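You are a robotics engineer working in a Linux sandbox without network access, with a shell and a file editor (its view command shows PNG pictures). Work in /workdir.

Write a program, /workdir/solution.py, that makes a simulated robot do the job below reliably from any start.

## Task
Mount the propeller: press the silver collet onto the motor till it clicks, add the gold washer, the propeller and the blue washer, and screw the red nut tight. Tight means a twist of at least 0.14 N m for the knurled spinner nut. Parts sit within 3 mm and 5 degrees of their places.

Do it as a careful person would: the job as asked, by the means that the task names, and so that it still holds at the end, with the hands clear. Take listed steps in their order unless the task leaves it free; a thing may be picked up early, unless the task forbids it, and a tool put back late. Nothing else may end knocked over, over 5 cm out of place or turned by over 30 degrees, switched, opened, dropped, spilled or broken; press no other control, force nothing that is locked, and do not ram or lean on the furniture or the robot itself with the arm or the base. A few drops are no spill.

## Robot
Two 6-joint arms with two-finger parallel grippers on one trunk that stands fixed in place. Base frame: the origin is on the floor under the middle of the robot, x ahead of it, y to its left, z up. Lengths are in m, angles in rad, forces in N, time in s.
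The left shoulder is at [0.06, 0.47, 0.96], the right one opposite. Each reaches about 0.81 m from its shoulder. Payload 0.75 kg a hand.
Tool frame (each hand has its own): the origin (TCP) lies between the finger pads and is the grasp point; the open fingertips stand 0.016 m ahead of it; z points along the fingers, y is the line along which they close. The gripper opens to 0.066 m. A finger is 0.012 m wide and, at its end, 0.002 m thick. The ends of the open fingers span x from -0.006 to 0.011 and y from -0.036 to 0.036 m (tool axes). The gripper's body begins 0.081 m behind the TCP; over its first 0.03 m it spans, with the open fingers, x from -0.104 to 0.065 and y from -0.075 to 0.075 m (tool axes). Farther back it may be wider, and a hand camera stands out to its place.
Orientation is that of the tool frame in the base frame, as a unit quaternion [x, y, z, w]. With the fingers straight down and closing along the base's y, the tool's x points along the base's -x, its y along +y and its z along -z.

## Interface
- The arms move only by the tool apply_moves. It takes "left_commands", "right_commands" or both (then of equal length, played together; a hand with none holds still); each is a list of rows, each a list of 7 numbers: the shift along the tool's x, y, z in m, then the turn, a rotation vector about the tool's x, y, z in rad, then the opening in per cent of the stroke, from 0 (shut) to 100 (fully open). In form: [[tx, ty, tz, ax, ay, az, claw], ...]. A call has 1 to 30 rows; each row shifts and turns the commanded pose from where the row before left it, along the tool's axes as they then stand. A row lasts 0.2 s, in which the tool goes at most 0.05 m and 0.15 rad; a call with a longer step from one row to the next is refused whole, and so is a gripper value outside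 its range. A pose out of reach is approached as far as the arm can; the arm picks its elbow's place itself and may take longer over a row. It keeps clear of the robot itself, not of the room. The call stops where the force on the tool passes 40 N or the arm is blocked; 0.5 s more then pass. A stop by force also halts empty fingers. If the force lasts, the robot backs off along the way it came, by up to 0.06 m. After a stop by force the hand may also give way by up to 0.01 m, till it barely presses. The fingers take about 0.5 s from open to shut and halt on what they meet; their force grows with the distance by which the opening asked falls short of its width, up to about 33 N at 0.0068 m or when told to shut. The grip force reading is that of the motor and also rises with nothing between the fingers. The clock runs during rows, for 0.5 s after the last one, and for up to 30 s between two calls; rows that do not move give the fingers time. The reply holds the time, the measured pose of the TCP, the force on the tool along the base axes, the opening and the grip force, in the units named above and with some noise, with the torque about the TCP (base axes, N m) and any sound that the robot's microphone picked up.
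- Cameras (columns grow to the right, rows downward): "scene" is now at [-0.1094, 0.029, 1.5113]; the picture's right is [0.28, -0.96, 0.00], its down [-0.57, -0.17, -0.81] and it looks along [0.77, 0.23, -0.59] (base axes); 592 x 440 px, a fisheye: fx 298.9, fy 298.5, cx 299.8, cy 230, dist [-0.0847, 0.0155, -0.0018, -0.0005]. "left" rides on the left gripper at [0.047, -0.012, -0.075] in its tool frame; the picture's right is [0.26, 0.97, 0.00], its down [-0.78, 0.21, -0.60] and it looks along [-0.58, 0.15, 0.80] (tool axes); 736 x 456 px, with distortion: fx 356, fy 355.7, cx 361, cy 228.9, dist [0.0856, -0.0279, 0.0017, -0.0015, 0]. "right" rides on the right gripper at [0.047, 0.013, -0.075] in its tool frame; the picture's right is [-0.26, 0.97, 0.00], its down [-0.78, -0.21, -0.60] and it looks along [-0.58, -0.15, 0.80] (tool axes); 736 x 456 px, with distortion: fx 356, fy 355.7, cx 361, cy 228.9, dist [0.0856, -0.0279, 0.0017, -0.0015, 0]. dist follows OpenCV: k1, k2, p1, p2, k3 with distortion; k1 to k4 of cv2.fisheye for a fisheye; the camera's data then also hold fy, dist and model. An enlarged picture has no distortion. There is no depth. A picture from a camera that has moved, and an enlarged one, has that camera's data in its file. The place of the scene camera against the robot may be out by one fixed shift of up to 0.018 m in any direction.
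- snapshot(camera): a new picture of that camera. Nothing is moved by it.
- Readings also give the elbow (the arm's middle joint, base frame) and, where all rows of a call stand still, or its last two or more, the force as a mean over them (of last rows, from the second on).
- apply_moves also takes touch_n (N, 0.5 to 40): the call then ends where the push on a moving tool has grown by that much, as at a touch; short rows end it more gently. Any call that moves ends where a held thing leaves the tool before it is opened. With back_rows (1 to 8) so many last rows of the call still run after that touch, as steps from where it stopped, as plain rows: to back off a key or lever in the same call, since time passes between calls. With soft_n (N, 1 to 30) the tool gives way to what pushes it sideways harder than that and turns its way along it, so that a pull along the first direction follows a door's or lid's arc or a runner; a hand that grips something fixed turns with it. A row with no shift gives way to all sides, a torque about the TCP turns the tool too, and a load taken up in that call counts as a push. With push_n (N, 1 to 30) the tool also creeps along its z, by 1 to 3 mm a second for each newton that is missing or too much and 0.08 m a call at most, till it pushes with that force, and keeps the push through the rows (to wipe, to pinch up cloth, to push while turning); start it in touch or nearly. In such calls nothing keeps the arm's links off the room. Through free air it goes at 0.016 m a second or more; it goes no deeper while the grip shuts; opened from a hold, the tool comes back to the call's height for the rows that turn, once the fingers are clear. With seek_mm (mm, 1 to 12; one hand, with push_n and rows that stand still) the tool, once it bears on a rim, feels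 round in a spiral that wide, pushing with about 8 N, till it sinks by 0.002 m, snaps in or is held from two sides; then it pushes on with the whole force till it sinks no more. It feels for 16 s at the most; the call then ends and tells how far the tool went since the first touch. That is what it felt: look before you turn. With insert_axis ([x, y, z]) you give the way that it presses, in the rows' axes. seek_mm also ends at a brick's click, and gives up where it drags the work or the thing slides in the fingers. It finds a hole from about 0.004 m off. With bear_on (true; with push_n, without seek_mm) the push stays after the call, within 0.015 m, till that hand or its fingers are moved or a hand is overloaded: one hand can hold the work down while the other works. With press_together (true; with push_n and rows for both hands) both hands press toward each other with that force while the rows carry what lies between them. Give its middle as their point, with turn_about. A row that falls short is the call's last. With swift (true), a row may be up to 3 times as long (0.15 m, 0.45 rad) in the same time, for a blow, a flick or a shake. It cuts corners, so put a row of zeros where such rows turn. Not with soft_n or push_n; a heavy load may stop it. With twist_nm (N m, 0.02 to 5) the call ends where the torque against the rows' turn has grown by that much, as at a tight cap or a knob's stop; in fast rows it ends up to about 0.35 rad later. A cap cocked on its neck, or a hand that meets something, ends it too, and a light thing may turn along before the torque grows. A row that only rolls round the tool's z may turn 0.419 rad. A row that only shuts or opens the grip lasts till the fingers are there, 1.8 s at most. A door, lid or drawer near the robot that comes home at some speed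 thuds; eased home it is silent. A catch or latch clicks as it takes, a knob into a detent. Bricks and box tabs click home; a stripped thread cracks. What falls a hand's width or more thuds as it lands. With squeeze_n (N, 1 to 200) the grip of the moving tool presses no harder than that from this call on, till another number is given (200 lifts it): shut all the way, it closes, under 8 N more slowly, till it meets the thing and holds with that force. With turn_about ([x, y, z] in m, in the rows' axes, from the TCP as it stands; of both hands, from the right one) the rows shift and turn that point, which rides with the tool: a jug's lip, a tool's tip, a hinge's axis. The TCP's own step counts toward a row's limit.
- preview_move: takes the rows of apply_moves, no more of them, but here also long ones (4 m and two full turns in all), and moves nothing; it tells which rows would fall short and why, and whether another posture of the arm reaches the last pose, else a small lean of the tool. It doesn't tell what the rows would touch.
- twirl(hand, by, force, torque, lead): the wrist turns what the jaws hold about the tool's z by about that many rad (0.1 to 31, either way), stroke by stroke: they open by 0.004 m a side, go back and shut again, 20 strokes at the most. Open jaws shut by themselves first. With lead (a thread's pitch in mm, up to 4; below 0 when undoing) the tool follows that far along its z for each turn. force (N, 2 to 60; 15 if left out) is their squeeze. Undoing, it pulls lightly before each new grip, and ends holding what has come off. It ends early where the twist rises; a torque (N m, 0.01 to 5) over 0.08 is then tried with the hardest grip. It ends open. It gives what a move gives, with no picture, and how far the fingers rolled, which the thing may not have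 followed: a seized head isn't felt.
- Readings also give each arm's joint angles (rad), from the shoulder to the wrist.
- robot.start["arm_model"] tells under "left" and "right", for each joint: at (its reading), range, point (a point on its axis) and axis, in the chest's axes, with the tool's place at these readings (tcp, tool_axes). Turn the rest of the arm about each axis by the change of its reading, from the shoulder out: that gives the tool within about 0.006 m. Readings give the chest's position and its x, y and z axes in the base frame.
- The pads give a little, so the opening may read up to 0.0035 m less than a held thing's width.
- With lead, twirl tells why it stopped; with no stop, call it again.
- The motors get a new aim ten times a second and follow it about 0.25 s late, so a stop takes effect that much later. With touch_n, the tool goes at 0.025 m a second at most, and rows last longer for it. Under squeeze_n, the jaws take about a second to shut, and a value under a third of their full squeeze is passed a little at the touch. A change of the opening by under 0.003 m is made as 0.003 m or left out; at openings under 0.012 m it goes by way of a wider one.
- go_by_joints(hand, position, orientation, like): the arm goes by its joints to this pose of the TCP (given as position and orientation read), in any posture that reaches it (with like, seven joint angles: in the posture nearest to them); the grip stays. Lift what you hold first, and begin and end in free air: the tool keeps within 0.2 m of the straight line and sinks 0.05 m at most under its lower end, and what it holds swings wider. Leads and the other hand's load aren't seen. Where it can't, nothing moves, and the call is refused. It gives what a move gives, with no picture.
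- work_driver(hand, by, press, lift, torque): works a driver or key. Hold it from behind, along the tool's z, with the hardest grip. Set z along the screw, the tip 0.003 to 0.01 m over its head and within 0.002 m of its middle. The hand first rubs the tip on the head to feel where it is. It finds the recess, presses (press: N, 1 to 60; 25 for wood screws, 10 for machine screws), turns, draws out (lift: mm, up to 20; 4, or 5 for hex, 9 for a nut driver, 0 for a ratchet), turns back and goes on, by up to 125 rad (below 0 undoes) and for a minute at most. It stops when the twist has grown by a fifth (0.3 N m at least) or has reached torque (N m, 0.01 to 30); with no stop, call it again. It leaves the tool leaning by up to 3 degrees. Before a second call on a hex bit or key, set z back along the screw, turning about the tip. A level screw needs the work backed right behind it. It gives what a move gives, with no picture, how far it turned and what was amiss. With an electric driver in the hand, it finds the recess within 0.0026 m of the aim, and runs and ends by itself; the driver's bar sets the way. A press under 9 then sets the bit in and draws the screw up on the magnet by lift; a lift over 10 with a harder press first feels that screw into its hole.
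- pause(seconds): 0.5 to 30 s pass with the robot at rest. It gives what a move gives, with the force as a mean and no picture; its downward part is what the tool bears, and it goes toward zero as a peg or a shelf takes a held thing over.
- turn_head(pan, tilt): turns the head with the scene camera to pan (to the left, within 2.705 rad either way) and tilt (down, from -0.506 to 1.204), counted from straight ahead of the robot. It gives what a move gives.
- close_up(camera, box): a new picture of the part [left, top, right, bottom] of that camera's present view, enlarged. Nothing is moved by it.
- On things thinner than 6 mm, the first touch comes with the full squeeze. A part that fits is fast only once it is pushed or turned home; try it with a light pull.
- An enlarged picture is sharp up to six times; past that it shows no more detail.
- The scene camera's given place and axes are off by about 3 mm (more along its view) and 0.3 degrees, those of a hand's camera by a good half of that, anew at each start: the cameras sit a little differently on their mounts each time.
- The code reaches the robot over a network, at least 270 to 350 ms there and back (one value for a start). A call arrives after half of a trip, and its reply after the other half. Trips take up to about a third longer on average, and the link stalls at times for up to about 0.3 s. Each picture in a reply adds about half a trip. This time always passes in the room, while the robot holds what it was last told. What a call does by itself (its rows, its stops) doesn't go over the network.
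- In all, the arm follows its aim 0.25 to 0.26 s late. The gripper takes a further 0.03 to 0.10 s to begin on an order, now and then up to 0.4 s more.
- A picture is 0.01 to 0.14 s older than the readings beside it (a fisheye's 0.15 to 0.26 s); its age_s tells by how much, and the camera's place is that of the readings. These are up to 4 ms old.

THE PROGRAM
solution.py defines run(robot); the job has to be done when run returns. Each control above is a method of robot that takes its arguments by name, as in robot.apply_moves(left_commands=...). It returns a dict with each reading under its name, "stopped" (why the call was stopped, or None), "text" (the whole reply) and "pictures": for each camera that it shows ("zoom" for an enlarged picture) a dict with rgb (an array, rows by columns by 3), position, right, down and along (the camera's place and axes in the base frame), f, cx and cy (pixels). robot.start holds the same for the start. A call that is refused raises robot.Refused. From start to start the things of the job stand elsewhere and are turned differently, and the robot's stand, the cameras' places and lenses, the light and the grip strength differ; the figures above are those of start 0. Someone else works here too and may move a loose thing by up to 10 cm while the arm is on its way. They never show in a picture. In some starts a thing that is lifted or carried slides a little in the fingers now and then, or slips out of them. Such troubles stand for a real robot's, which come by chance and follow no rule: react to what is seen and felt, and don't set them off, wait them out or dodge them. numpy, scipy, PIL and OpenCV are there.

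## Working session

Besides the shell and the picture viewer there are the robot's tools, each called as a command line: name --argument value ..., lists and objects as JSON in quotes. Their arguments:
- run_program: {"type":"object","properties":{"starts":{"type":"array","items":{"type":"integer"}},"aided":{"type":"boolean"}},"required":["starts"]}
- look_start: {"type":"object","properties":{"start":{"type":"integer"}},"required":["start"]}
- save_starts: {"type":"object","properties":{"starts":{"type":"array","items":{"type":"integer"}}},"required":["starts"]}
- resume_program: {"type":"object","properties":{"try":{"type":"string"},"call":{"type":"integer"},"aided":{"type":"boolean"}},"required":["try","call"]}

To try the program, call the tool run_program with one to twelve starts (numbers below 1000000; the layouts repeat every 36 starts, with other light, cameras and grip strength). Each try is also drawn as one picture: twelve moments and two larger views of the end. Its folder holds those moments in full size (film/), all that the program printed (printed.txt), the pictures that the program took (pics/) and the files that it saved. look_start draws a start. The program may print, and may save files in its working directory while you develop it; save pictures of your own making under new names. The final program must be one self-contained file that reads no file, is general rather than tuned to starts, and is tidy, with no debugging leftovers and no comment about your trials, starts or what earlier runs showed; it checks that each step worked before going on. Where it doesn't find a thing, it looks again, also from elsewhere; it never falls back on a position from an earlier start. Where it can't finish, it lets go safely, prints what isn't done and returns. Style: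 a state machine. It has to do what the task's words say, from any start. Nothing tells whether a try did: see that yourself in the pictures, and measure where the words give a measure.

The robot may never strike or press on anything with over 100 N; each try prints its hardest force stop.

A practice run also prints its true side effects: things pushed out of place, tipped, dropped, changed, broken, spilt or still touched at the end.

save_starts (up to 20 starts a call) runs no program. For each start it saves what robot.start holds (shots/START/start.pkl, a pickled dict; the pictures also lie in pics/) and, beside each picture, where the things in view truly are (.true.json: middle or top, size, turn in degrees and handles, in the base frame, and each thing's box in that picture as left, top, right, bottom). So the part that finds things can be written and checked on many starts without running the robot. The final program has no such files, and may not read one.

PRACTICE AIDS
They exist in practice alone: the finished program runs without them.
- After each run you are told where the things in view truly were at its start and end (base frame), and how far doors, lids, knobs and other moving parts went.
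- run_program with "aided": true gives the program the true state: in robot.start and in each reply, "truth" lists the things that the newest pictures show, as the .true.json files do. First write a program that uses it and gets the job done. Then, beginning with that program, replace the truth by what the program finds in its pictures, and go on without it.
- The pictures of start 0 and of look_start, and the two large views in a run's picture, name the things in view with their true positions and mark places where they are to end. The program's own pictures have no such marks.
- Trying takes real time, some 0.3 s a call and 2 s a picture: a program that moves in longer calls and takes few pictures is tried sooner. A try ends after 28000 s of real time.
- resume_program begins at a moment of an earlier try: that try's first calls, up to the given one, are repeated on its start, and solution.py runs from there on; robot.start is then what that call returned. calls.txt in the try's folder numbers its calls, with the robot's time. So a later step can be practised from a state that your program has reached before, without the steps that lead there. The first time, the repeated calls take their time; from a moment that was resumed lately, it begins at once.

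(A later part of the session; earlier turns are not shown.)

```bash
cd /workdir/src; cat 70_plan.py 75_wrench.py 38_search.py
```

```text
# ---------------------------------------------------------------- planning grasps

AROUND = spin(2, np.arange(0, 360, 10) * DEG)
LIFT = 40 * MM
RELAY_COST = 6.0


@dataclass(frozen=True)
class Grip:
    """The fingers pinch a part at this height on its axis, leaning from that axis by `lean`."""

    height: float
    lean: float
    width: float
    cost: float

    @property
    def opening(self):
        return self.width + 13 * MM

    @property
    def mounts(self):
        return abs(self.lean) < 57 * DEG and self.width > 10 * MM

    @property
    def pose(self):
        """The tool's pose in the part's frame."""
        return frame(self.height * UP) @ spin(1, np.pi - self.lean) @ frame(-PINCH)

    def fits(self, width):
        """Whether fingers that have shut to this width may be holding the part."""
        return 0.5 * self.width < width < self.width + 6 * MM


def grips(leans, *stations):
    return [Grip(height * MM, lean * DEG, width * MM, cost)
            for height, width, cost in stations for lean in leans]


STEEP = range(-55, 56, 5)
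SIDELONG = [side * lean for side in (-1, 1) for lean in range(60, 131, 10)]
GRIPS = {
    COLLET: grips(STEEP, (13, 12, 0)) + grips(SIDELONG, (13, 12, 0), (26, 7.7, 0.5)),
    GOLD: grips(STEEP, (8.5, 28, 0), (12, 28, 1)) + grips(SIDELONG, (6.5, 28, 0)),
    PROPELLER: grips(STEEP, (9, 22, 0)),
    BLUE: grips(STEEP, (4, 24, 0), (7, 24, 2)),
    NUT: grips(STEEP, (8.5, 30, 0), (12, 30, 1)) + grips(SIDELONG, (8, 30, 0)),
}


@dataclass
class Plan:
    """How a part that rests at `origin` is grasped, and where it is set down first, if at all."""

    cost: float
    arm: Arm = None
    grip: Grip = None
    grasp: np.ndarray = None
    origin: np.ndarray = None
    relay: np.ndarray = None


def strain(arm, tools):
    """The cost of coming near the joints' limits at these poses; infinite beyond them."""
    room = arm.model.room(arm.model.angles(tools))
    return np.where(room > 0, 1.5 * np.maximum(1 - room / 0.3, 0) ** 2, np.inf)


def tightness(gap):
    """The cost of passing something so closely."""
    return np.where(gap > -3 * MM, np.maximum(2 - gap / (3 * MM), 0) ** 2 + 10 * (gap < 0.5 * MM), np.inf)


def cheapest(costs, surcharge, limit=1000):
    """The least of cost plus surcharge, and its index; surcharges are worked out only as needed."""
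    best, choice = np.inf, None
    for flat in np.argsort(costs, axis=None)[:limit]:
        index = np.unravel_index(flat, costs.shape)
        if costs[index] >= best:
            break
        total = costs[index] + surcharge(*index)
        if total < best:
            best, choice = total, index
    return best, choice


def levelled(pose):
    """The same pose of a turned part, with its y axis level if it lies on its side."""
    if not lies_down(pose):
        return pose
    y = unit(np.cross(UP, pose[:3, 2]))
    return frame(pose[:3, 3], np.array([np.cross(y, pose[:3, 2]), y, pose[:3, 2]]).T)


def way_out(pose, room):
    """The shift that lifts a part clear: upward, and away from the motor if that is near."""
    away = (pose[:3, 3] - room.motor) * (1, 1, 0)
    return LIFT * unit(UP + 0.5 * unit(away) * (15 * MM < norm(away) < 65 * MM))


class Planner:
    """Chooses how one part gets from where it lies to its seat on the motor.

    It shuns tool poses like those at which a pick has failed.
    """

    def __init__(self, arms, shape, seat, rise, room, head, failures):
        self.arms, self.shape, self.room, self.head = arms, shape, room, head
        self.seat, self.rise, self.failures = seat, rise, failures
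        self.grips = GRIPS[shape]
        self.openings = np.array([grip.opening for grip in self.grips])
        self.own_costs = np.array([grip.cost for grip in self.grips])
        self.mount_costs = np.array([[self.mounting(arm, grip.pose).min() if grip.mounts else np.inf
                                      for grip in self.grips] for arm in arms])

    def mounting(self, arm, grasp):
        """The cost of seating the part with this grasp, for each way round the motor."""
        tools = self.seat @ AROUND @ grasp
        cost = (strain(arm, tools) + strain(arm, shifted(tools, self.rise * UP))) / 2
        if self.shape is NUT:
            onward = [np.roll(cost, k) for k in range(1, 10)]
            cost = np.mean(onward[:3], 0) / 2 + np.minimum(onward, 3).mean(0) / 2 + cost / 2
        sight = self.seat[:3, 3] + FAR_SIGHT_LINE[:, 0] * unit(self.head - self.seat[:3, 3])
        hidden = body_gap(in_frames(tools, sight)).min(-1) < 8 * MM
        slant = angle_between((grasp @ arm.model.mount)[:3, 2], -UP)
        return cost + (slant / (60 * DEG)) ** 2 * (0.5 + hidden) + 0.3 * hidden

    def grasps(self, pose):
        """The tool's poses in the part's frame, by grip and by turn about the part's axis."""
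        if self.shape is PROPELLER or lies_down(pose):
            offsets = np.array([0, -10, 10, -25, 25] * 2)
            turns, costs = spin(2, (offsets + np.repeat([0, 180], 5)) * DEG), (offsets / 25) ** 2
        else:
            turns, costs = AROUND, np.zeros(len(AROUND))
        return turns @ np.array([grip.pose for grip in self.grips])[:, None], costs

    def holding(self, pose):
        """The cost of holding the part where it rests, by arm, grip and turn, were nothing near."""
        grasps, costs = self.grasps(pose)
        tools = pose @ grasps
        lifted = shifted(tools, way_out(pose, self.room))
        low = np.array([self.room.above_bench(t, opening) for t, opening in zip(tools, self.openings)])
        costs = costs + tightness(low) + self.own_costs[:, None]
        for failed in self.failures:
            offset = inverse(failed) @ tools
            similar = np.trace(offset[..., :3, :3], axis1=-2, axis2=-1) > 1 + 2 * np.cos(20 * DEG)
            costs = costs + 2 * (similar & (norm(offset[..., :3, 3]) < 15 * MM))
        return np.array([costs + (strain(arm, tools) + strain(arm, lifted)) / 2 for arm in self.arms])

    def crowding(self, pose, arm, grip, grasp):
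        """What things nearby add to that cost."""
        tool = pose @ grasp
        tools = shifted(tool, np.outer([0, 0.3, 1], way_out(pose, self.room)))
        gap = self.room.clearance(arm, arm.model.angles(tools), grip.width, grip.opening).min()
        return tightness(gap) - tightness(self.room.above_bench(tool, grip.opening))

    def pick(self, pose, onward):
        """The best grasp of the resting part, given the cost of going on with each arm and grip."""
        grasps = self.grasps(pose)[0]
        cost, index = cheapest(self.holding(pose) + onward[..., None], lambda a, g, t: self.crowding(
            pose, self.arms[a], self.grips[g], grasps[g, t]))
        if index is None:
            return Plan(np.inf)
        return Plan(cost, self.arms[index[0]], self.grips[index[1]], grasps[index[1:]], pose)

    def direct(self, pose):
        poses = [pose]
        if self.shape is GOLD and lies_down(pose):
            poses.append(pose @ frame(GOLD.height * UP) @ spin(1, np.pi))
        return min((self.pick(p, self.mount_costs) for p in poses), key=lambda plan: plan.cost)

    def by_relay(self, pose, rests):
        """A plan that first moves the part to one of the resting poses."""
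        if not rests:
            return Plan(np.inf)
        holds = [self.holding(rest).min(-1) for rest in rests]
        onward = np.array([hold + (hold + self.mount_costs).min() for hold in holds])
        plan = self.pick(pose, onward.min(0))
        if plan.arm is None:
            return plan
        a, g = self.arms.index(plan.arm), self.grips.index(plan.grip)
        only = np.full(self.mount_costs.shape, np.inf)
        only[a, g] = 0
        cost, index = cheapest(onward[:, a, g], lambda r: self.pick(rests[r], only).cost
                               + self.direct(rests[r]).cost - onward[r, a, g], 15)
        if index is None:
            return Plan(np.inf)
        plan.cost += cost - onward[:, a, g].min()
        plan.relay = rests[index[0]]
        return plan

    def landing(self, plan, grasp, rests):
        """The resting pose at which the part, as it is held, is best set down; or None."""
        if not rests:
            return None
        poses = np.array(rests)[:, None] @ AROUND[::18 if self.shape is PROPELLER else 1]
        tools = poses @ grasp
        low = self.room.above_bench(tools, plan.grip.opening) + 2 * MM
        costs = tightness(low) + strain(plan.arm, tools) + strain(plan.arm, shifted(tools, LIFT * UP))
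        _, index = cheapest(costs, lambda r, t: tightness(5 * MM + self.room.clearance(
            plan.arm, plan.arm.model.angles(tools[r, t][None]), plan.grip.width, plan.grip.opening)[0]))
        return None if index is None else poses[index]


def free_rests(top, room, shape):
    """Poses in which the part could be set down on bare bench, well away from everything."""
    spots = room.motor[:2] + grid(np.arange(-0.08, 0.07, 0.02), np.arange(-0.34, 0.35, 0.02))
    spots = np.c_[spots, np.full(len(spots), BENCH_Z)]
    bare = cv2.blur((top.colour("wood") > 0.2).astype(np.float32), (7, 7)) > 0.3
    space = cv2.distanceTransform(bare.astype(np.uint8), cv2.DIST_L2, 3) * MM
    gaps = np.minimum(look_up(top, space, spots, np.zeros((1, 3)))[0],
                      cdist(spots[:, :2], room.points[::3, :2]).min(1))
    away = norm(spots - room.motor)
    merit = np.minimum(gaps, 0.07) - 0.2 * np.abs(away - 0.2) - (away < 0.15) - (gaps < 0.035)
    rests = []
    for _ in range(5):
        if merit.max() < -0.5:
            break
        spot = spots[merit.argmax()]
        merit[norm(spots - spot) < 0.06] = -1
        rests += [shifted(pose, spot) for pose in RESTING[shape][::10 if shape is PROPELLER else 2]
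                  if look_up(top, space, apply(pose, bulk(shape)), spot[None]).min() > 8 * MM]
    return rests


def viewpoint(arms, room, point, seen_from):
    """An arm and joint angles for a close look at the point, from another side than before."""
    leans = spin(1, np.pi - np.arange(-60, 21, 10) * DEG)
    tools, costs = [], []
    for arm in arms:
        ahead = apply(arm.model.mount, 0.19 * UP)
        tools.append(frame(point) @ AROUND[::2, None] @ leans @ frame(-ahead))
        towards = (tools[-1] @ arm.model.mount)[..., :3, 3] - point
        costs.append(strain(arm, tools[-1]) + (angle_between(towards, UP) / (35 * DEG)) ** 2
                     + np.maximum(2.5 - angle_between(towards, seen_from - point) / (20 * DEG), 0) ** 2
                     + 0.1 * np.abs(arm.model.angles(tools[-1]) - arm.angles).sum(-1) + 0.5 * arm.parked)

    def obstruction(a, *index):
        arm, tool = arms[a], tools[a][index]
        sight = np.linspace(point, apply(tool, arm.model.mount[:3, 3]), 25)[4:]
        gap = room.clearance(arm, arm.model.angles(tool[None]), 0, FULL_OPENING)[0]
        return tightness(gap - 18 * MM) + max(3 - cdist(sight, room.points).min() / (7 * MM), 0) ** 2

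    _, index = cheapest(np.array(costs), obstruction)
    if index is None:
        return None, None
    return arms[index[0]], arms[index[0]].model.angles(tools[index[0]][index[1:]])


# ---------------------------------------------------------------- turning the nut

PITCH = 1.25 * MM


class Wrench:
    """An arm that turns the nut by strokes: clockwise with shut fingers, and back with open ones.

    The hand goes round the nut at a lean, as it seldom reaches straight above it.  The fingers
    pinch at `grasp` (the tool's pose in the frame of the nut) when a stroke begins.
    """

    OPENING = 41 * MM

    def __init__(self, arm, grasp, sweep):
        self.arm, self.grasp, self.sweep = arm, grasp, sweep
        self.done, self.droop = 0.0, np.zeros(3)

    @classmethod
    def best(cls, arms, room, nut):
        """The wrench with the longest easy stroke and the most upright hand; or None."""
        step, best, most = 5 * DEG, None, 0.0
        turns = spin(2, np.arange(72) * step)
        for arm, grip in itertools.product(arms, grips(range(-50, 51, 10), (10, 30, 0))):
            tools = nut @ turns @ grip.pose
            angles, higher = arm.model.angles(tools), arm.model.angles(shifted(tools, 15 * MM * UP))
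            easy = np.minimum(arm.model.room(angles), arm.model.room(higher)) > 0.12
            easy &= np.abs(np.roll(angles, 1, 0) - angles).max(1) < 3 * step
            if easy.sum() * step <= most:
                continue
            easy[easy] = room.clearance(arm, angles[easy], grip.width, grip.opening) > 5 * MM
            runs = np.cumprod([np.roll(easy, k) for k in range(72)], 0).sum(0)
            sweep = (runs.max() - 1) * step
            if sweep * np.cos(grip.lean) > most:
                most = sweep * np.cos(grip.lean)
                best = cls(arm, turns[runs.argmax()] @ grip.pose, sweep)
        return best

    def angles(self, nut, turn):
        """The joint angles at so far into the stroke."""
        return self.arm.model.angles(shifted(nut @ spin(2, -turn) @ self.grasp, self.droop))

    def path(self, nut, end, step):
        count = int(np.ceil(abs(end - self.done) / step)) + 1
        return self.angles(nut, np.linspace(self.done, end, max(count, 2))[1:])

    def turn(self, nut, squeeze, step, **options):
        """Grip the nut and make one stroke; tells why it stopped short, if so."""
        arm = self.arm
        arm.grip(0, squeeze)
        if abs(arm.width - 2 * NUT.radius) > 6 * MM:
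            raise Interrupted("the fingers missed the nut")
        stopped = arm.command(arm.aims_for(self.path(nut, self.sweep, step), True), **options)
        offset = inverse(nut) @ arm.pose @ inverse(self.grasp)
        middle = self.sweep / 2
        self.done = np.clip(middle + wrap(-np.arctan2(offset[1, 0], offset[0, 0]) - middle), 0, self.sweep)
        return stopped

    def back(self, nut):
        """Open and go back to where a stroke begins, learning how far the hand droops there."""
        self.arm.grip(self.OPENING)
        self.arm.follow(self.path(nut, 0.0, 0.13), afresh=True)
        self.done = 0.0
        error = (nut @ self.grasp - self.arm.pose)[:3, 3]
        self.droop = np.clip(self.droop + (0.3, 0.3, 0.5) * error, -8 * MM, 8 * MM)


# ---------------------------------------------------------------- searching for parts

def lying(shape, tilt, height, turns):
    """Poses of the shape with its axis tilted from the upright and its middle at this height."""
    return list(frame(height * UP) @ spin(2, np.array(turns) * DEG) @ spin(1, tilt * DEG) @ frame(-shape.middle))


# The ways in which a thing may rest on the bench, as poses with its middle over the origin.
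RESTING = {
    MOTOR: [np.eye(4)],
    COLLET: [np.eye(4), *lying(COLLET, 96, 6 * MM, range(0, 360, 12))],
    GOLD: [np.eye(4), *lying(GOLD, 90, GOLD.radius, range(0, 180, 15))],
    PROPELLER: list(spin(2, np.arange(0, 180, 3) * DEG)),
    BLUE: [np.eye(4)],
    NUT: [np.eye(4), *lying(NUT, 90, NUT.radius, range(0, 360, 12))],
}
PROPPED = {GOLD: lying(GOLD, 22, 11 * MM, range(0, 360, 45)), BLUE: [frame(PEG_SEAT * UP)]}


def lies_down(pose):
    return abs(pose[2, 2]) < 0.5


def turned(pose, turn, point):
    """The pose turned by this rotation vector about the point."""
    return frame(point, rot(turn)) @ frame(-point) @ pose


def search(view, shape, spots, count=4):
    """The likeliest resting poses of the shape over the given spots (x, y), the best first."""
    resting = RESTING[shape] + PROPPED.get(shape, [])
    spots = np.c_[spots, np.full(len(spots), BENCH_Z)]
    blur = 0.4 * shape.radius / view.pixel_size(spots.mean(0))
    tinted = cv2.GaussianBlur(view.colour(shape.colour), (0, 0), blur)
    spots = spots[look_up(view, tinted, apply(resting[-1], [shape.middle]), spots)[:, 0] > 0.15]
    if shape is PROPELLER:
        spots = spots[between_tips(view, spots)]
    side = 0.2 * (view.eye[2] - BENCH_Z)
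    cells, found = np.floor(spots[:, :2] / side) @ (1000, 1), []
    for cell in np.unique(cells):
        group = spots[cells == cell]
        centre = group.mean(0)
        scores = np.array([scan(view, shape, shifted(pose, centre), group - centre) for pose in resting])
        for _ in range(2):
            k, i = np.unravel_index(scores.argmax(), scores.shape)
            found.append((scores[k, i], shifted(resting[k], group[i])))
            scores[:, norm(group - group[i]) < 15 * MM] = 0
    best = []
    for score, pose in sorted(found, key=lambda entry: -entry[0]):
        if score > 0 and all(norm(apply(pose, shape.middle) - apply(p, shape.middle)) > 8 * MM for p in best):
            best.append(pose)
    return best[:count]


def between_tips(view, spots):
    """Which spots have something orange at the distance of a blade's tip."""
    orange = cv2.GaussianBlur(view.colour("orange"), (0, 0), 2)
    tips = look_up(view, orange, ring(116 * MM, 6 * MM, 90), spots)
    return tips.max(1, initial=0) > 0.6


def triangulate(first, second, shape, pose, others):
    """The part's pose from two sets of views.  The first ones alone gave this pose, but they
    cannot tell how high the part lies or how it is tilted towards them."""
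    middle = apply(pose, shape.middle)
    ray = unit(first[0].eye - middle)
    lowest = apply(pose, shape.skin[0])[:, 2].min() - BENCH_Z
    shifts = np.outer(np.arange(-4 * MM, 24 * MM, MM) - lowest, ray / ray[2])
    shifts = (shifts[:, None] + grid(span(MM, MM), span(MM, MM), [0])).reshape(-1, 3)
    pivot = unit(np.cross(ray, pose[:3, 2]))
    coarse, starts = second.reduced(0.45 * MM, middle), []
    for tilt in span(18 * DEG, 6 * DEG) if lies_down(pose) else [0]:
        tilted = turned(pose, tilt * pivot, middle)
        scores = scan(coarse, shape, tilted, shifts, others)
        starts.append((scores.max(), shifted(tilted, shifts[scores.argmax()])))
    starts.sort(key=lambda entry: -entry[0])
    turn = (10, 10, 0) if shape is GOLD else 4
    fits = [fit([*first, second], shape, start, leeway(1.5, turn), others) for _, start in starts[:3]]
    best = max(fits, key=lambda f: f.score)
    return judge([second], shape, best.pose, others)


def in_fingers(views, shape, pose, tool, others):
    """The pose of a held part, which may have slid or swung from the expected one."""
    middle = apply(pose, shape.middle)
    coarse = [view.reduced(0.45 * MM, middle) for view in views]
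    shifts = grid(span(10 * MM, MM), [0], span(10 * MM, MM)) @ tool[:3, :3].T
    starts = []
    for swing in span(30 * DEG, 6 * DEG):
        swung = turned(pose, swing * tool[:3, 1], apply(tool, PINCH))
        scores = sum(scan(view, shape, swung, shifts, others) for view in coarse)
        starts.append((scores.max(), shifted(swung, shifts[scores.argmax()])))
    starts.sort(key=lambda entry: -entry[0])
    spread = leeway((2.5, 0.8, 2.5), (1.5, 5, 1.5), tool[:3, :3])
    expected = fit(views, shape, pose, spread, others)
    slid = max((fit(views, shape, start, spread, others) for _, start in starts[:2]), key=lambda f: f.score)
    return slid if slid.score > 1.15 * expected.score else expected


def on_axis(views, shape, seat, rise, others):
    """The pose of a part that sits on its seat, or up to `rise` above it."""
    if shape is PROPELLER:
        seat = max(seat @ np.array(RESTING[shape]),
                   key=lambda pose: colour_score(views[0], shape, pose, np.zeros((1, 3)))[0])
    coarse = [view.reduced(0.45 * MM, seat[:3, 3]) for view in views]
    heights = np.arange(-MM, rise, MM)
    scores = [sum(scan(view, shape, shifted(seat, height * UP), np.zeros((1, 3)), others)[0]
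                  for view in coarse) for height in heights]
    starts = (seat, shifted(seat, heights[np.argmax(scores)] * UP))
    return max((fit(views, shape, start, leeway((0.4, 0.4, 1.5), 1.5), others) for start in starts),
               key=lambda f: f.score)
```

```bash
cd /workdir/src; cat 30_shapes.py 35_parts.py 40_bench.py
```

```text
# ---------------------------------------------------------------- shapes and outline fitting

class Shape:
    """A turned part.  Its z axis points up once it is mounted; its origin is at its base.

    The profile lists (radius, height, sharp) in mm, outward along the base and then upward.
    Marks are further points (x, y, z in mm) by colour that help to tell it from other things.
    """

    CELL = 0.25 * MM

    def __init__(self, name, colour, profile, marks=None):
        self.name, self.colour = name, colour
        self.profile = np.array([p[:2] for p in profile], float) * MM
        self.sharp = np.array([bool(p[2]) for p in profile])
        self.radius, self.height = self.profile.max(0)
        self.middle = np.array([0.0, 0.0, self.height / 2])
        self.marks = {c: np.array(points, float) * MM for c, points in (marks or {}).items()}
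        size = (np.array([self.height, self.radius]) / self.CELL).astype(int) + 6
        section = np.zeros(size + (0, 4), np.uint8)
        corners = (self.profile / self.CELL + (4, 2)).round().astype(np.int32)
        corners[self.profile[:, 0] == 0, 0] = 0
        cv2.fillPoly(section, [corners], 1)
        self.section = cv2.erode(section, np.ones((3, 3)))[:, 4:] > 0
        self.skin = self.surface(max(self.radius / 3.5, 2.5 * MM))

    def holds(self, points):
        """Which of these points, in the shape's own frame, lie inside it."""
        rows = np.clip(points[..., 2] / self.CELL + 2.5, 0, self.section.shape[0] - 1)
        columns = np.hypot(points[..., 0], points[..., 1]) / self.CELL + 0.5
        columns = np.minimum(columns, self.section.shape[1] - 1)
        return self.section[rows.astype(int), columns.astype(int)]

    def faces(self, step):
        """Rings (radius, height) that cover the surface, with the outward normal of each."""
        starts, runs = self.profile[:-1], np.diff(self.profile, axis=0)
        counts = np.maximum(1, np.rint(norm(runs) / step)).astype(int)
        face = np.repeat(np.arange(len(runs)), counts)
        share = (np.arange(len(face)) - (np.cumsum(counts) - counts)[face] + 0.5) / counts[face]
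        return starts[face] + share[:, None] * runs[face], unit(runs[:, ::-1] * (1, -1))[face]

    def surface(self, step):
        """Points all over the surface, and their normals."""
        points, normals = [], []
        for (radius, height), (out, up) in zip(*self.faces(step)):
            count = max(4, int(2 * np.pi * radius / step))
            points.append(ring(radius, height, count))
            normals.append(ring(out, up, count))
        return np.vstack(points), np.vstack(normals)

    def outline(self, eye, step):
        """Points on rims and silhouettes as seen from `eye`, and the directions across them."""
        points, normals = [], []
        for radius, height in self.profile[self.sharp]:
            rim = ring(radius, height, max(12, int(2 * np.pi * radius / step)))
            points.append(rim)
            normals.append(unit(rim * (1, 1, 0) * (height - eye[2]) - np.outer((rim - eye)[:, :2] * rim[:, :2] @ (1, 1), UP)))
        (radius, height), (out, up) = (columns.T for columns in self.faces(step))
        cosine = (out * radius - up * (eye[2] - height)) / (out * norm(eye[:2]) + 1e-12)
        grazed = np.abs(cosine) < 1
        for side in (-1, 1):
            turn = np.arctan2(eye[1], eye[0]) + side * np.arccos(np.clip(cosine, -1, 1))
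            points.append(np.c_[radius * np.cos(turn), radius * np.sin(turn), height][grazed])
            normals.append(np.c_[out * np.cos(turn), out * np.sin(turn), up][grazed])
        return np.vstack(points), np.vstack(normals)


def ring(radius, height, count):
    turn = (np.arange(count) + 0.5) * 2 * np.pi / count
    return np.c_[radius * np.cos(turn), radius * np.sin(turn), np.full(count, height)]


SIGHT_LINE = np.geomspace(0.4 * MM, 60 * MM, 22)[:, None, None]
FAR_SIGHT_LINE = np.arange(50 * MM, 260 * MM, 12 * MM)[:, None, None]


def visible(view, points, solids):
    """Which points the view shows, past the given (shape, pose) solids and the hand."""
    towards = unit(view.eye - points)
    line = points + SIGHT_LINE * towards
    seen = view.contains(view.project(points), 4)
    for shape, pose in solids:
        seen &= ~shape.holds(apply(inverse(pose), line)).any(0)
    if view.hand:
        tool, width = view.hand
        seen &= finger_gap(in_frames(tool, line), width, width).min(0) > 0.8 * MM
        if norm(view.eye - tool[:3, 3]) > 0.3:
            seen &= body_gap(in_frames(tool, points + FAR_SIGHT_LINE * towards)).min(0) > 0
    return seen


def seen_outline(view, shape, pose, step, others=()):
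    points, normals = shape.outline(apply(inverse(pose), view.eye), step)
    points, normals = apply(pose, points), normals @ pose[:3, :3].T
    seen = visible(view, points, [(shape, pose), *others])
    return points[seen], normals[seen]


def look_up(view, image, points, shifts, layers=0):
    """Values of a map (in the given layers) at the points, for each shift of the points."""
    height, width = image.shape[-2:]
    axes = view.pose[:3, :3] * (*view.focal, 1)
    own, moves = np.float32((points - view.eye) @ axes), np.float32(shifts @ axes)
    x, y, depth = (own[:, k] + moves[:, k, None] for k in range(3))
    column = np.clip(x / depth + np.float32(view.centre[0] + 0.5), 0, width - 1).astype(np.int32)
    row = np.clip(y / depth + np.float32(view.centre[1] + 0.5), 0, height - 1).astype(np.int32)
    return image.ravel()[(layers * height + row) * width + column]


def halo(view, shape, pose):
    """Points that appear a little outside the shape's silhouette."""
    middle = apply(pose, shape.middle)
    ray = unit(middle - view.eye)
    side = unit(np.cross(ray, view.pose[:3, 1]))
    plane = np.array([side, np.cross(ray, side)])
    flat = (apply(pose, shape.skin[0]) - middle) @ plane.T
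    directions = ring(1, 0, 24)[:, :2]
    outermost = flat[np.argmax(directions @ flat.T, 1)]
    hull = outermost + 5.5 * MM * directions
    return middle + np.vstack([hull, *(hull + t * (np.roll(hull, 1, 0) - hull) for t in (0.33, 0.67))]) @ plane


def colour_score(view, shape, pose, shifts, others=()):
    """How much the shape's visible parts show their colours and its surroundings do not."""
    points, normals = apply(pose, shape.skin[0]), shape.skin[1] @ pose[:3, :3].T
    facing = points[np.sum(normals * unit(view.eye - points), 1) > 0.35]
    groups = [(shape.colour, facing[::len(facing) // 40 + 1])]
    groups += [(colour, apply(pose, marks)) for colour, marks in shape.marks.items()]
    groups = [(c, p[visible(view, p, [(shape, pose), *others])]) for c, p in groups]
    scores = [look_up(view, view.colour(c), p, shifts).mean(1) for c, p in groups if len(p)]
    if not scores:
        return np.zeros(len(shifts))
    outside = look_up(view, view.colour(shape.colour), halo(view, shape, pose)[::2], shifts).mean(1)
    return np.mean(scores, 0) * (1 - outside)


def scan(view, shape, pose, shifts, others=()):
    """How well the view agrees with the shape at this pose moved by each of the shifts."""
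    points, normals = seen_outline(view, shape, pose, 3 * MM, others)
    if len(points) < 8:
        return np.zeros(len(shifts))
    across = view.project(points + MM * normals) - view.project(points)
    layers = np.rint(np.arctan2(across[:, 1], across[:, 0]) * 8 / np.pi).astype(np.int32) % 8
    edges = look_up(view, view.edges(), points, shifts, layers).mean(1)
    return edges * (0.2 + colour_score(view, shape, pose, shifts, others))


class Edges:
    """The edge strength across a shape's outline, sampled in one or more views."""

    SAMPLES = 41

    def __init__(self, views, shape, pose, reach, others):
        self.offsets = np.linspace(-reach, reach, self.SAMPLES)
        centre = apply(pose, shape.middle)
        rows, strengths, pixels = [np.zeros((0, 6))], [np.zeros((0, self.SAMPLES))], [[]]
        for view in views:
            pixel = view.pixel_size(centre)
            step = max(1.2 * MM, 3 * pixel)
            points, normals = seen_outline(view, shape, pose, step, others)
            if len(points):
                strengths.append(self.sample(view, points, normals, step, pixel))
                rows.append(np.c_[normals, np.cross(points - pose[:3, 3], normals)])
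                pixels.append(np.full(len(points), pixel))
        self.jacobian, self.strength = np.vstack(rows), np.vstack(strengths)
        self.noise = 0.1 * MM + 0.4 * np.concatenate(pixels)

    def sample(self, view, points, normals, step, pixel):
        along = unit(np.cross(normals, points - view.eye))
        spacing = self.offsets[1] - self.offsets[0]
        lines = points[:, None] + self.offsets[:, None] * normals[:, None]
        colours = np.mean([cv2.remap(view.rgb, view.project(lines + t * step * along[:, None])
                                     .astype(np.float32), None, cv2.INTER_LINEAR,
                                     borderMode=cv2.BORDER_REPLICATE)
                           for t in (-0.4, -0.2, 0, 0.2, 0.4)], 0, dtype=np.float32)
        width = max(0.8 * pixel / spacing, 0.6)
        sharp, level = (cv2.GaussianBlur(colours, (0, 1), sigma, borderType=cv2.BORDER_REPLICATE)
                        for sigma in (width, 5 * width))
        strength = norm(contrast(np.gradient(sharp, axis=1) * 2 * width / (level + 12)))
        return strength / (strength + 0.06)

    def best_step(self, spread, rng):
        """The step of the pose, among many tried at random, that puts most of it on edges."""
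        strength = self.strength - self.strength.mean(1, keepdims=True)
        strength = np.pad(strength.astype(np.float32), ((0, 0), (1, 1)))
        spacing, index = self.offsets[1] - self.offsets[0], np.arange(len(strength))
        best, scale = np.zeros(6), 1.0
        for blur in (2.0, 1.5, 1.0, 0.6):
            smooth = cv2.GaussianBlur(strength, (0, 1), blur)
            draws = best + scale * rng.standard_normal((900, 6)) * rng.random((900, 1)) ** 0.5
            draws[0] = best
            slots = draws @ (self.jacobian @ spread).T / spacing + self.SAMPLES / 2 + 1
            score = smooth[index, np.clip(slots, 0, self.SAMPLES + 1).astype(int)].mean(1)
            best, scale = draws[np.argmax(score - 0.003 * (draws ** 2).sum(1))], scale / 2
        return spread @ best

    def nearest(self):
        """For each outline point the offset of the most likely edge, and its weight."""
        s, index = self.strength, np.arange(len(self.strength))
        peak = np.zeros_like(s)
        peak[:, 1:-1] = s[:, 1:-1] * (s[:, 1:-1] >= s[:, :-2]) * (s[:, 1:-1] > s[:, 2:])
        closeness = 1 / (1 + (self.offsets / (2.5 * self.noise[:, None])) ** 2)
        k = np.clip(np.argmax(peak ** 2 * closeness, 1), 1, self.SAMPLES - 2)
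        before, at, after = s[index, k - 1], s[index, k], s[index, k + 1]
        part = np.clip(0.5 * (before - after) / np.minimum(before - 2 * at + after, -1e-6), -1, 1)
        offset = self.offsets[k] + part * (self.offsets[1] - self.offsets[0])
        weight = np.clip(peak[index, k] / 0.5, 0, 1) ** 2 / (1 + (offset / (1.5 * self.noise)) ** 2)
        return offset, weight


@dataclass
class Fit:
    pose: np.ndarray
    support: float
    colour: float

    @property
    def score(self):
        return self.support * (0.2 + self.colour)

    @property
    def convincing(self):
        return self.support > 0.1 and self.colour > 0.2


def leeway(shift, turn, axes=np.eye(3)):
    """How far a pose may be off: shifts (mm) and turns (degrees) along the given axes."""
    spread = np.zeros((6, 6))
    spread[:3, :3] = axes * np.asarray(shift) * MM
    spread[3:, 3:] = axes * np.asarray(turn) * DEG
    return spread


def fit(views, shape, pose, spread, others=(), reach=3 * MM):
    """The pose near the given one at which the shape's outline lies on edges in the views."""
    views = [v for v in views if v.contains(v.project(apply(pose, shape.middle)), -30)]
    rng = np.random.default_rng(0)
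    axis = pose[:3, 2]
    spread = spread.copy()
    spread[3:] -= np.outer(axis, axis @ spread[3:])
    spread[:3] -= np.cross(spread[3:].T, axis * shape.middle[2]).T
    start, found = pose, np.zeros(6)
    for stage in range(7):
        edges = Edges(views, shape, pose, reach if stage < 1 else 1.5 * MM, others)
        if len(edges.strength) < 12:
            return Fit(start, 0.0, 0.0)
        if stage < 2:
            scale = min(1.0, 0.6 * edges.offsets[-1] / norm(edges.jacobian @ spread).mean())
            found += np.linalg.pinv(spread) @ edges.best_step(spread * scale, rng)
        else:
            offset, weight = edges.nearest()
            rows = edges.jacobian @ spread / edges.noise[:, None]
            weighted = 0.2 * rows.T * weight
            found += np.linalg.solve(weighted @ rows + np.eye(6),
                                     weighted @ (offset / edges.noise) - found)
        pose = nudged(start, spread @ found)
    return judge(views, shape, pose, others)


def judge(views, shape, pose, others=()):
    """How well the views bear out the shape at this very pose."""
    strength = Edges(views, shape, pose, 3 * MM, others).strength
    if len(strength) < 12:
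        return Fit(pose, 0.0, 0.0)
    middle = Edges.SAMPLES // 2
    support = strength[:, middle - 1:middle + 2].max(1).mean() - strength.mean()
    colour = max(colour_score(view, shape, pose, np.zeros((1, 3)), others)[0] for view in views)
    return Fit(pose, float(support), float(colour))


def washer(name, colour, bore, radius, height, marks=None):
    corners = [(bore, 0), (radius, 0), (radius, height), (bore, height), (bore, 0)]
    return Shape(name, colour, [(*c, i < 4) for i, c in enumerate(corners)], marks)


COLLET = Shape("silver collet", "shiny", [
    (3.2, 14, 0), (3.2, 0, 1), (8.5, 0, 1), (8.5, 5, 1), (6, 5, 1), (6, 16, 1), (3.85, 18, 0),
    (3.85, 47, 0), (2.9, 48, 1), (0, 48, 0), (0, 14, 0)])
GOLD = washer("gold washer", "gold", 6.3, 14, 13)
PROPELLER = washer("propeller", "grey", 4.3, 11, 12, {
    "grey": [(x * s, y, 6) for s in (-1, 1) for x in range(25, 96, 10) for y in (-3, 3)],
    "orange": [(x * s, 0, 6) for s in (-1, 1) for x in (110, 114, 118, 122)]})
PEG_SEAT = 19 * MM
BLUE = washer("blue washer", "blue", 4.3, 12, 5)
NUT = Shape("red nut", "red", [
    (4, 14, 0), (4, 0, 1), (15, 0, 1), (15, 14, 1), (14.5, 18, 0), (13.2, 23, 0), (11, 28, 0),
    (8, 33, 0), (4.5, 37, 0), (2, 38.7, 0), (0, 39, 0), (0, 14, 0)])
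MOTOR = Shape("motor", "black", [
    (0, 62, 0), (21, 62, 1), (21, 91.3, 0), (20.5, 92, 1), (20.5, 94.3, 1), (9, 100.5, 0),
    (7, 100.5, 1), (7, 102, 1), (3, 102, 0), (3, 117, 1), (2, 118, 1), (0, 118, 0)], {
    "red": [(x, y, 99) for x in (-10, 10) for y in (-10, 10)] + [(-22, y, 58) for y in (-6, 0, 6)],
    "silver": [(x, y, 8) for x in (-35, -15, 5) for y in (-48, -36, 36, 48)]})


# ---------------------------------------------------------------- the map of the bench

def on_bench(pose, rays):
    """Where rays, given in a camera's axes, meet the bench top (x, y)."""
    rays = rays @ pose[:3, :3].T
    return pose[:2, 3] + rays[:, :2] * ((BENCH_Z - pose[2, 3]) / rays[:, 2:])


def rays_to(pose, spots):
    return apply(inverse(pose), np.c_[spots, np.full(len(spots), BENCH_Z)])


def grain(top):
    """The fine pattern of the bare wood in a view from above, and where the wood is bare."""
    bare = cv2.erode((top.colour("wood") > 0.5).astype(np.float32), np.ones((7, 7)))

    def blur(image, sigma):
        return (cv2.GaussianBlur(image * bare, (0, 0), sigma)
                / (cv2.GaussianBlur(bare, (0, 0), sigma) + 1e-4))

    light = np.log(top.rgb.sum(2, dtype=np.float32) + 3)
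    detail = blur(light, 0.9) - blur(light, 4)
    return np.clip(detail / (np.sqrt(blur(detail ** 2, 5)) + 0.003), -2, 2) * bare, bare


class BenchMap:
    """The head camera's enlarged pictures, joined into one view from above."""

    CORNER = np.array([0.15, -0.55])
    SIZE = (700, 1200)

    def __init__(self, tiles):
        self.tiles = tiles
        self.camera = tiles[0].pose
        self.grain = np.zeros(self.SIZE, np.float32)
        bare, count = np.zeros_like(self.grain), np.zeros_like(self.grain)
        colours = np.zeros(self.SIZE + (3,), np.float32)
        for tile in tiles:
            self.top = tile.from_above(self.CORNER, self.SIZE, MM)
            pattern, weight = grain(self.top)
            self.grain += pattern
            bare += weight
            colours += self.top.rgb * self.top.valid[..., None]
            count += self.top.valid
        self.grain /= np.maximum(bare, 1)
        self.bare = bare > 0
        self.top.rgb = (colours / np.maximum(count, 1)[..., None]).astype(np.uint8)
        self.top.valid, self.top.maps = count > 0, {}

    def cell(self, points):
        cells = np.rint((np.asarray(points)[..., :2] - self.CORNER) / MM).astype(int)
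        return np.clip(cells, 0, np.array(self.SIZE) - 1)

    def match(self, view, half, reach, stride):
        """Patches of grain in the view: their rays, and their places on the map."""
        low, high = self.cell(view.eye - 0.36), self.cell(view.eye + 0.36)
        if (high - low).min() < 60:
            return np.zeros((0, 3)), np.zeros((0, 2))
        corner = self.CORNER + low * MM
        pattern, bare = grain(view.from_above(corner, high - low, MM))
        side = 2 * half + 1
        share = cv2.blur(bare, (side, side))
        known = np.pad(self.grain, reach + half)[low[0]:, low[1]:]
        found = []
        for i, j in grid(*(np.arange(half, n - half, stride) for n in high - low)):
            if share[i, j] < 0.7:
                continue
            patch = pattern[i - half:i + half + 1, j - half:j + half + 1]
            window = known[i:i + side + 2 * reach, j:j + side + 2 * reach]
            likeness = cv2.matchTemplate(window, patch, cv2.TM_CCORR) / patch.size
            a, b = np.unravel_index(likeness.argmax(), likeness.shape)
            if 0 < a < 2 * reach and 0 < b < 2 * reach and likeness[a, b] > 0.12:
                found.append((i, j, i + a - reach + summit(*likeness[a - 1:a + 2, b]),
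                              j + b - reach + summit(*likeness[a, b - 1:b + 2])))
        found = np.reshape(found, (-1, 4)) * MM + np.tile(corner, 2)
        return rays_to(view.pose, found[:, :2]), found[:, 2:]

    def place(self, view, rough):
        """Correct the view's pose by the grain; gives the matches that agree, or None."""
        start = view.pose
        stages = [(16, 50, 20, 1.0)] * rough + [(12, 8, 16, 0.5), (10, 3, 12, 0.3)]
        for half, reach, stride, tolerance in stages:
            rays, spots = self.match(view, half, reach, stride)
            if reach > 10 and len(spots):
                agree = consensus(on_bench(view.pose, rays), spots)
                rays, spots = rays[agree], spots[agree]
            if len(spots) < 6:
                view.pose = start
                return None
            pose = view.pose

            def misfit(step):
                errors = (on_bench(nudged(pose, step), rays) - spots) / (tolerance * MM)
                return np.r_[errors.ravel(), step[:3] / 0.02, step[3:] / 0.08]

            step = least_squares(misfit, np.zeros(6), loss="cauchy", x_scale=[MM] * 3 + [0.005] * 3).x
            view.pose = nudged(pose, step)
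        agree = norm(on_bench(view.pose, rays) - spots) < 0.6 * MM
        if agree.sum() < max(25, 0.4 * len(spots)):
            view.pose = start
            return None
        return rays[agree], spots[agree]


def summit(before, at, after):
    return 0.5 * (before - after) / (before - 2 * at + after - 1e-9)


def consensus(expected, spots):
    """The largest group of matches that are displaced alike."""
    shift, apart = spots - expected, norm(expected[:, None] - expected)
    alike = norm(shift[:, None] - shift) < 1.5 * MM + 0.1 * apart
    neighbours = (alike & (apart < 0.08)).sum(1)
    return alike[neighbours.argmax()] & (neighbours >= 3)
```

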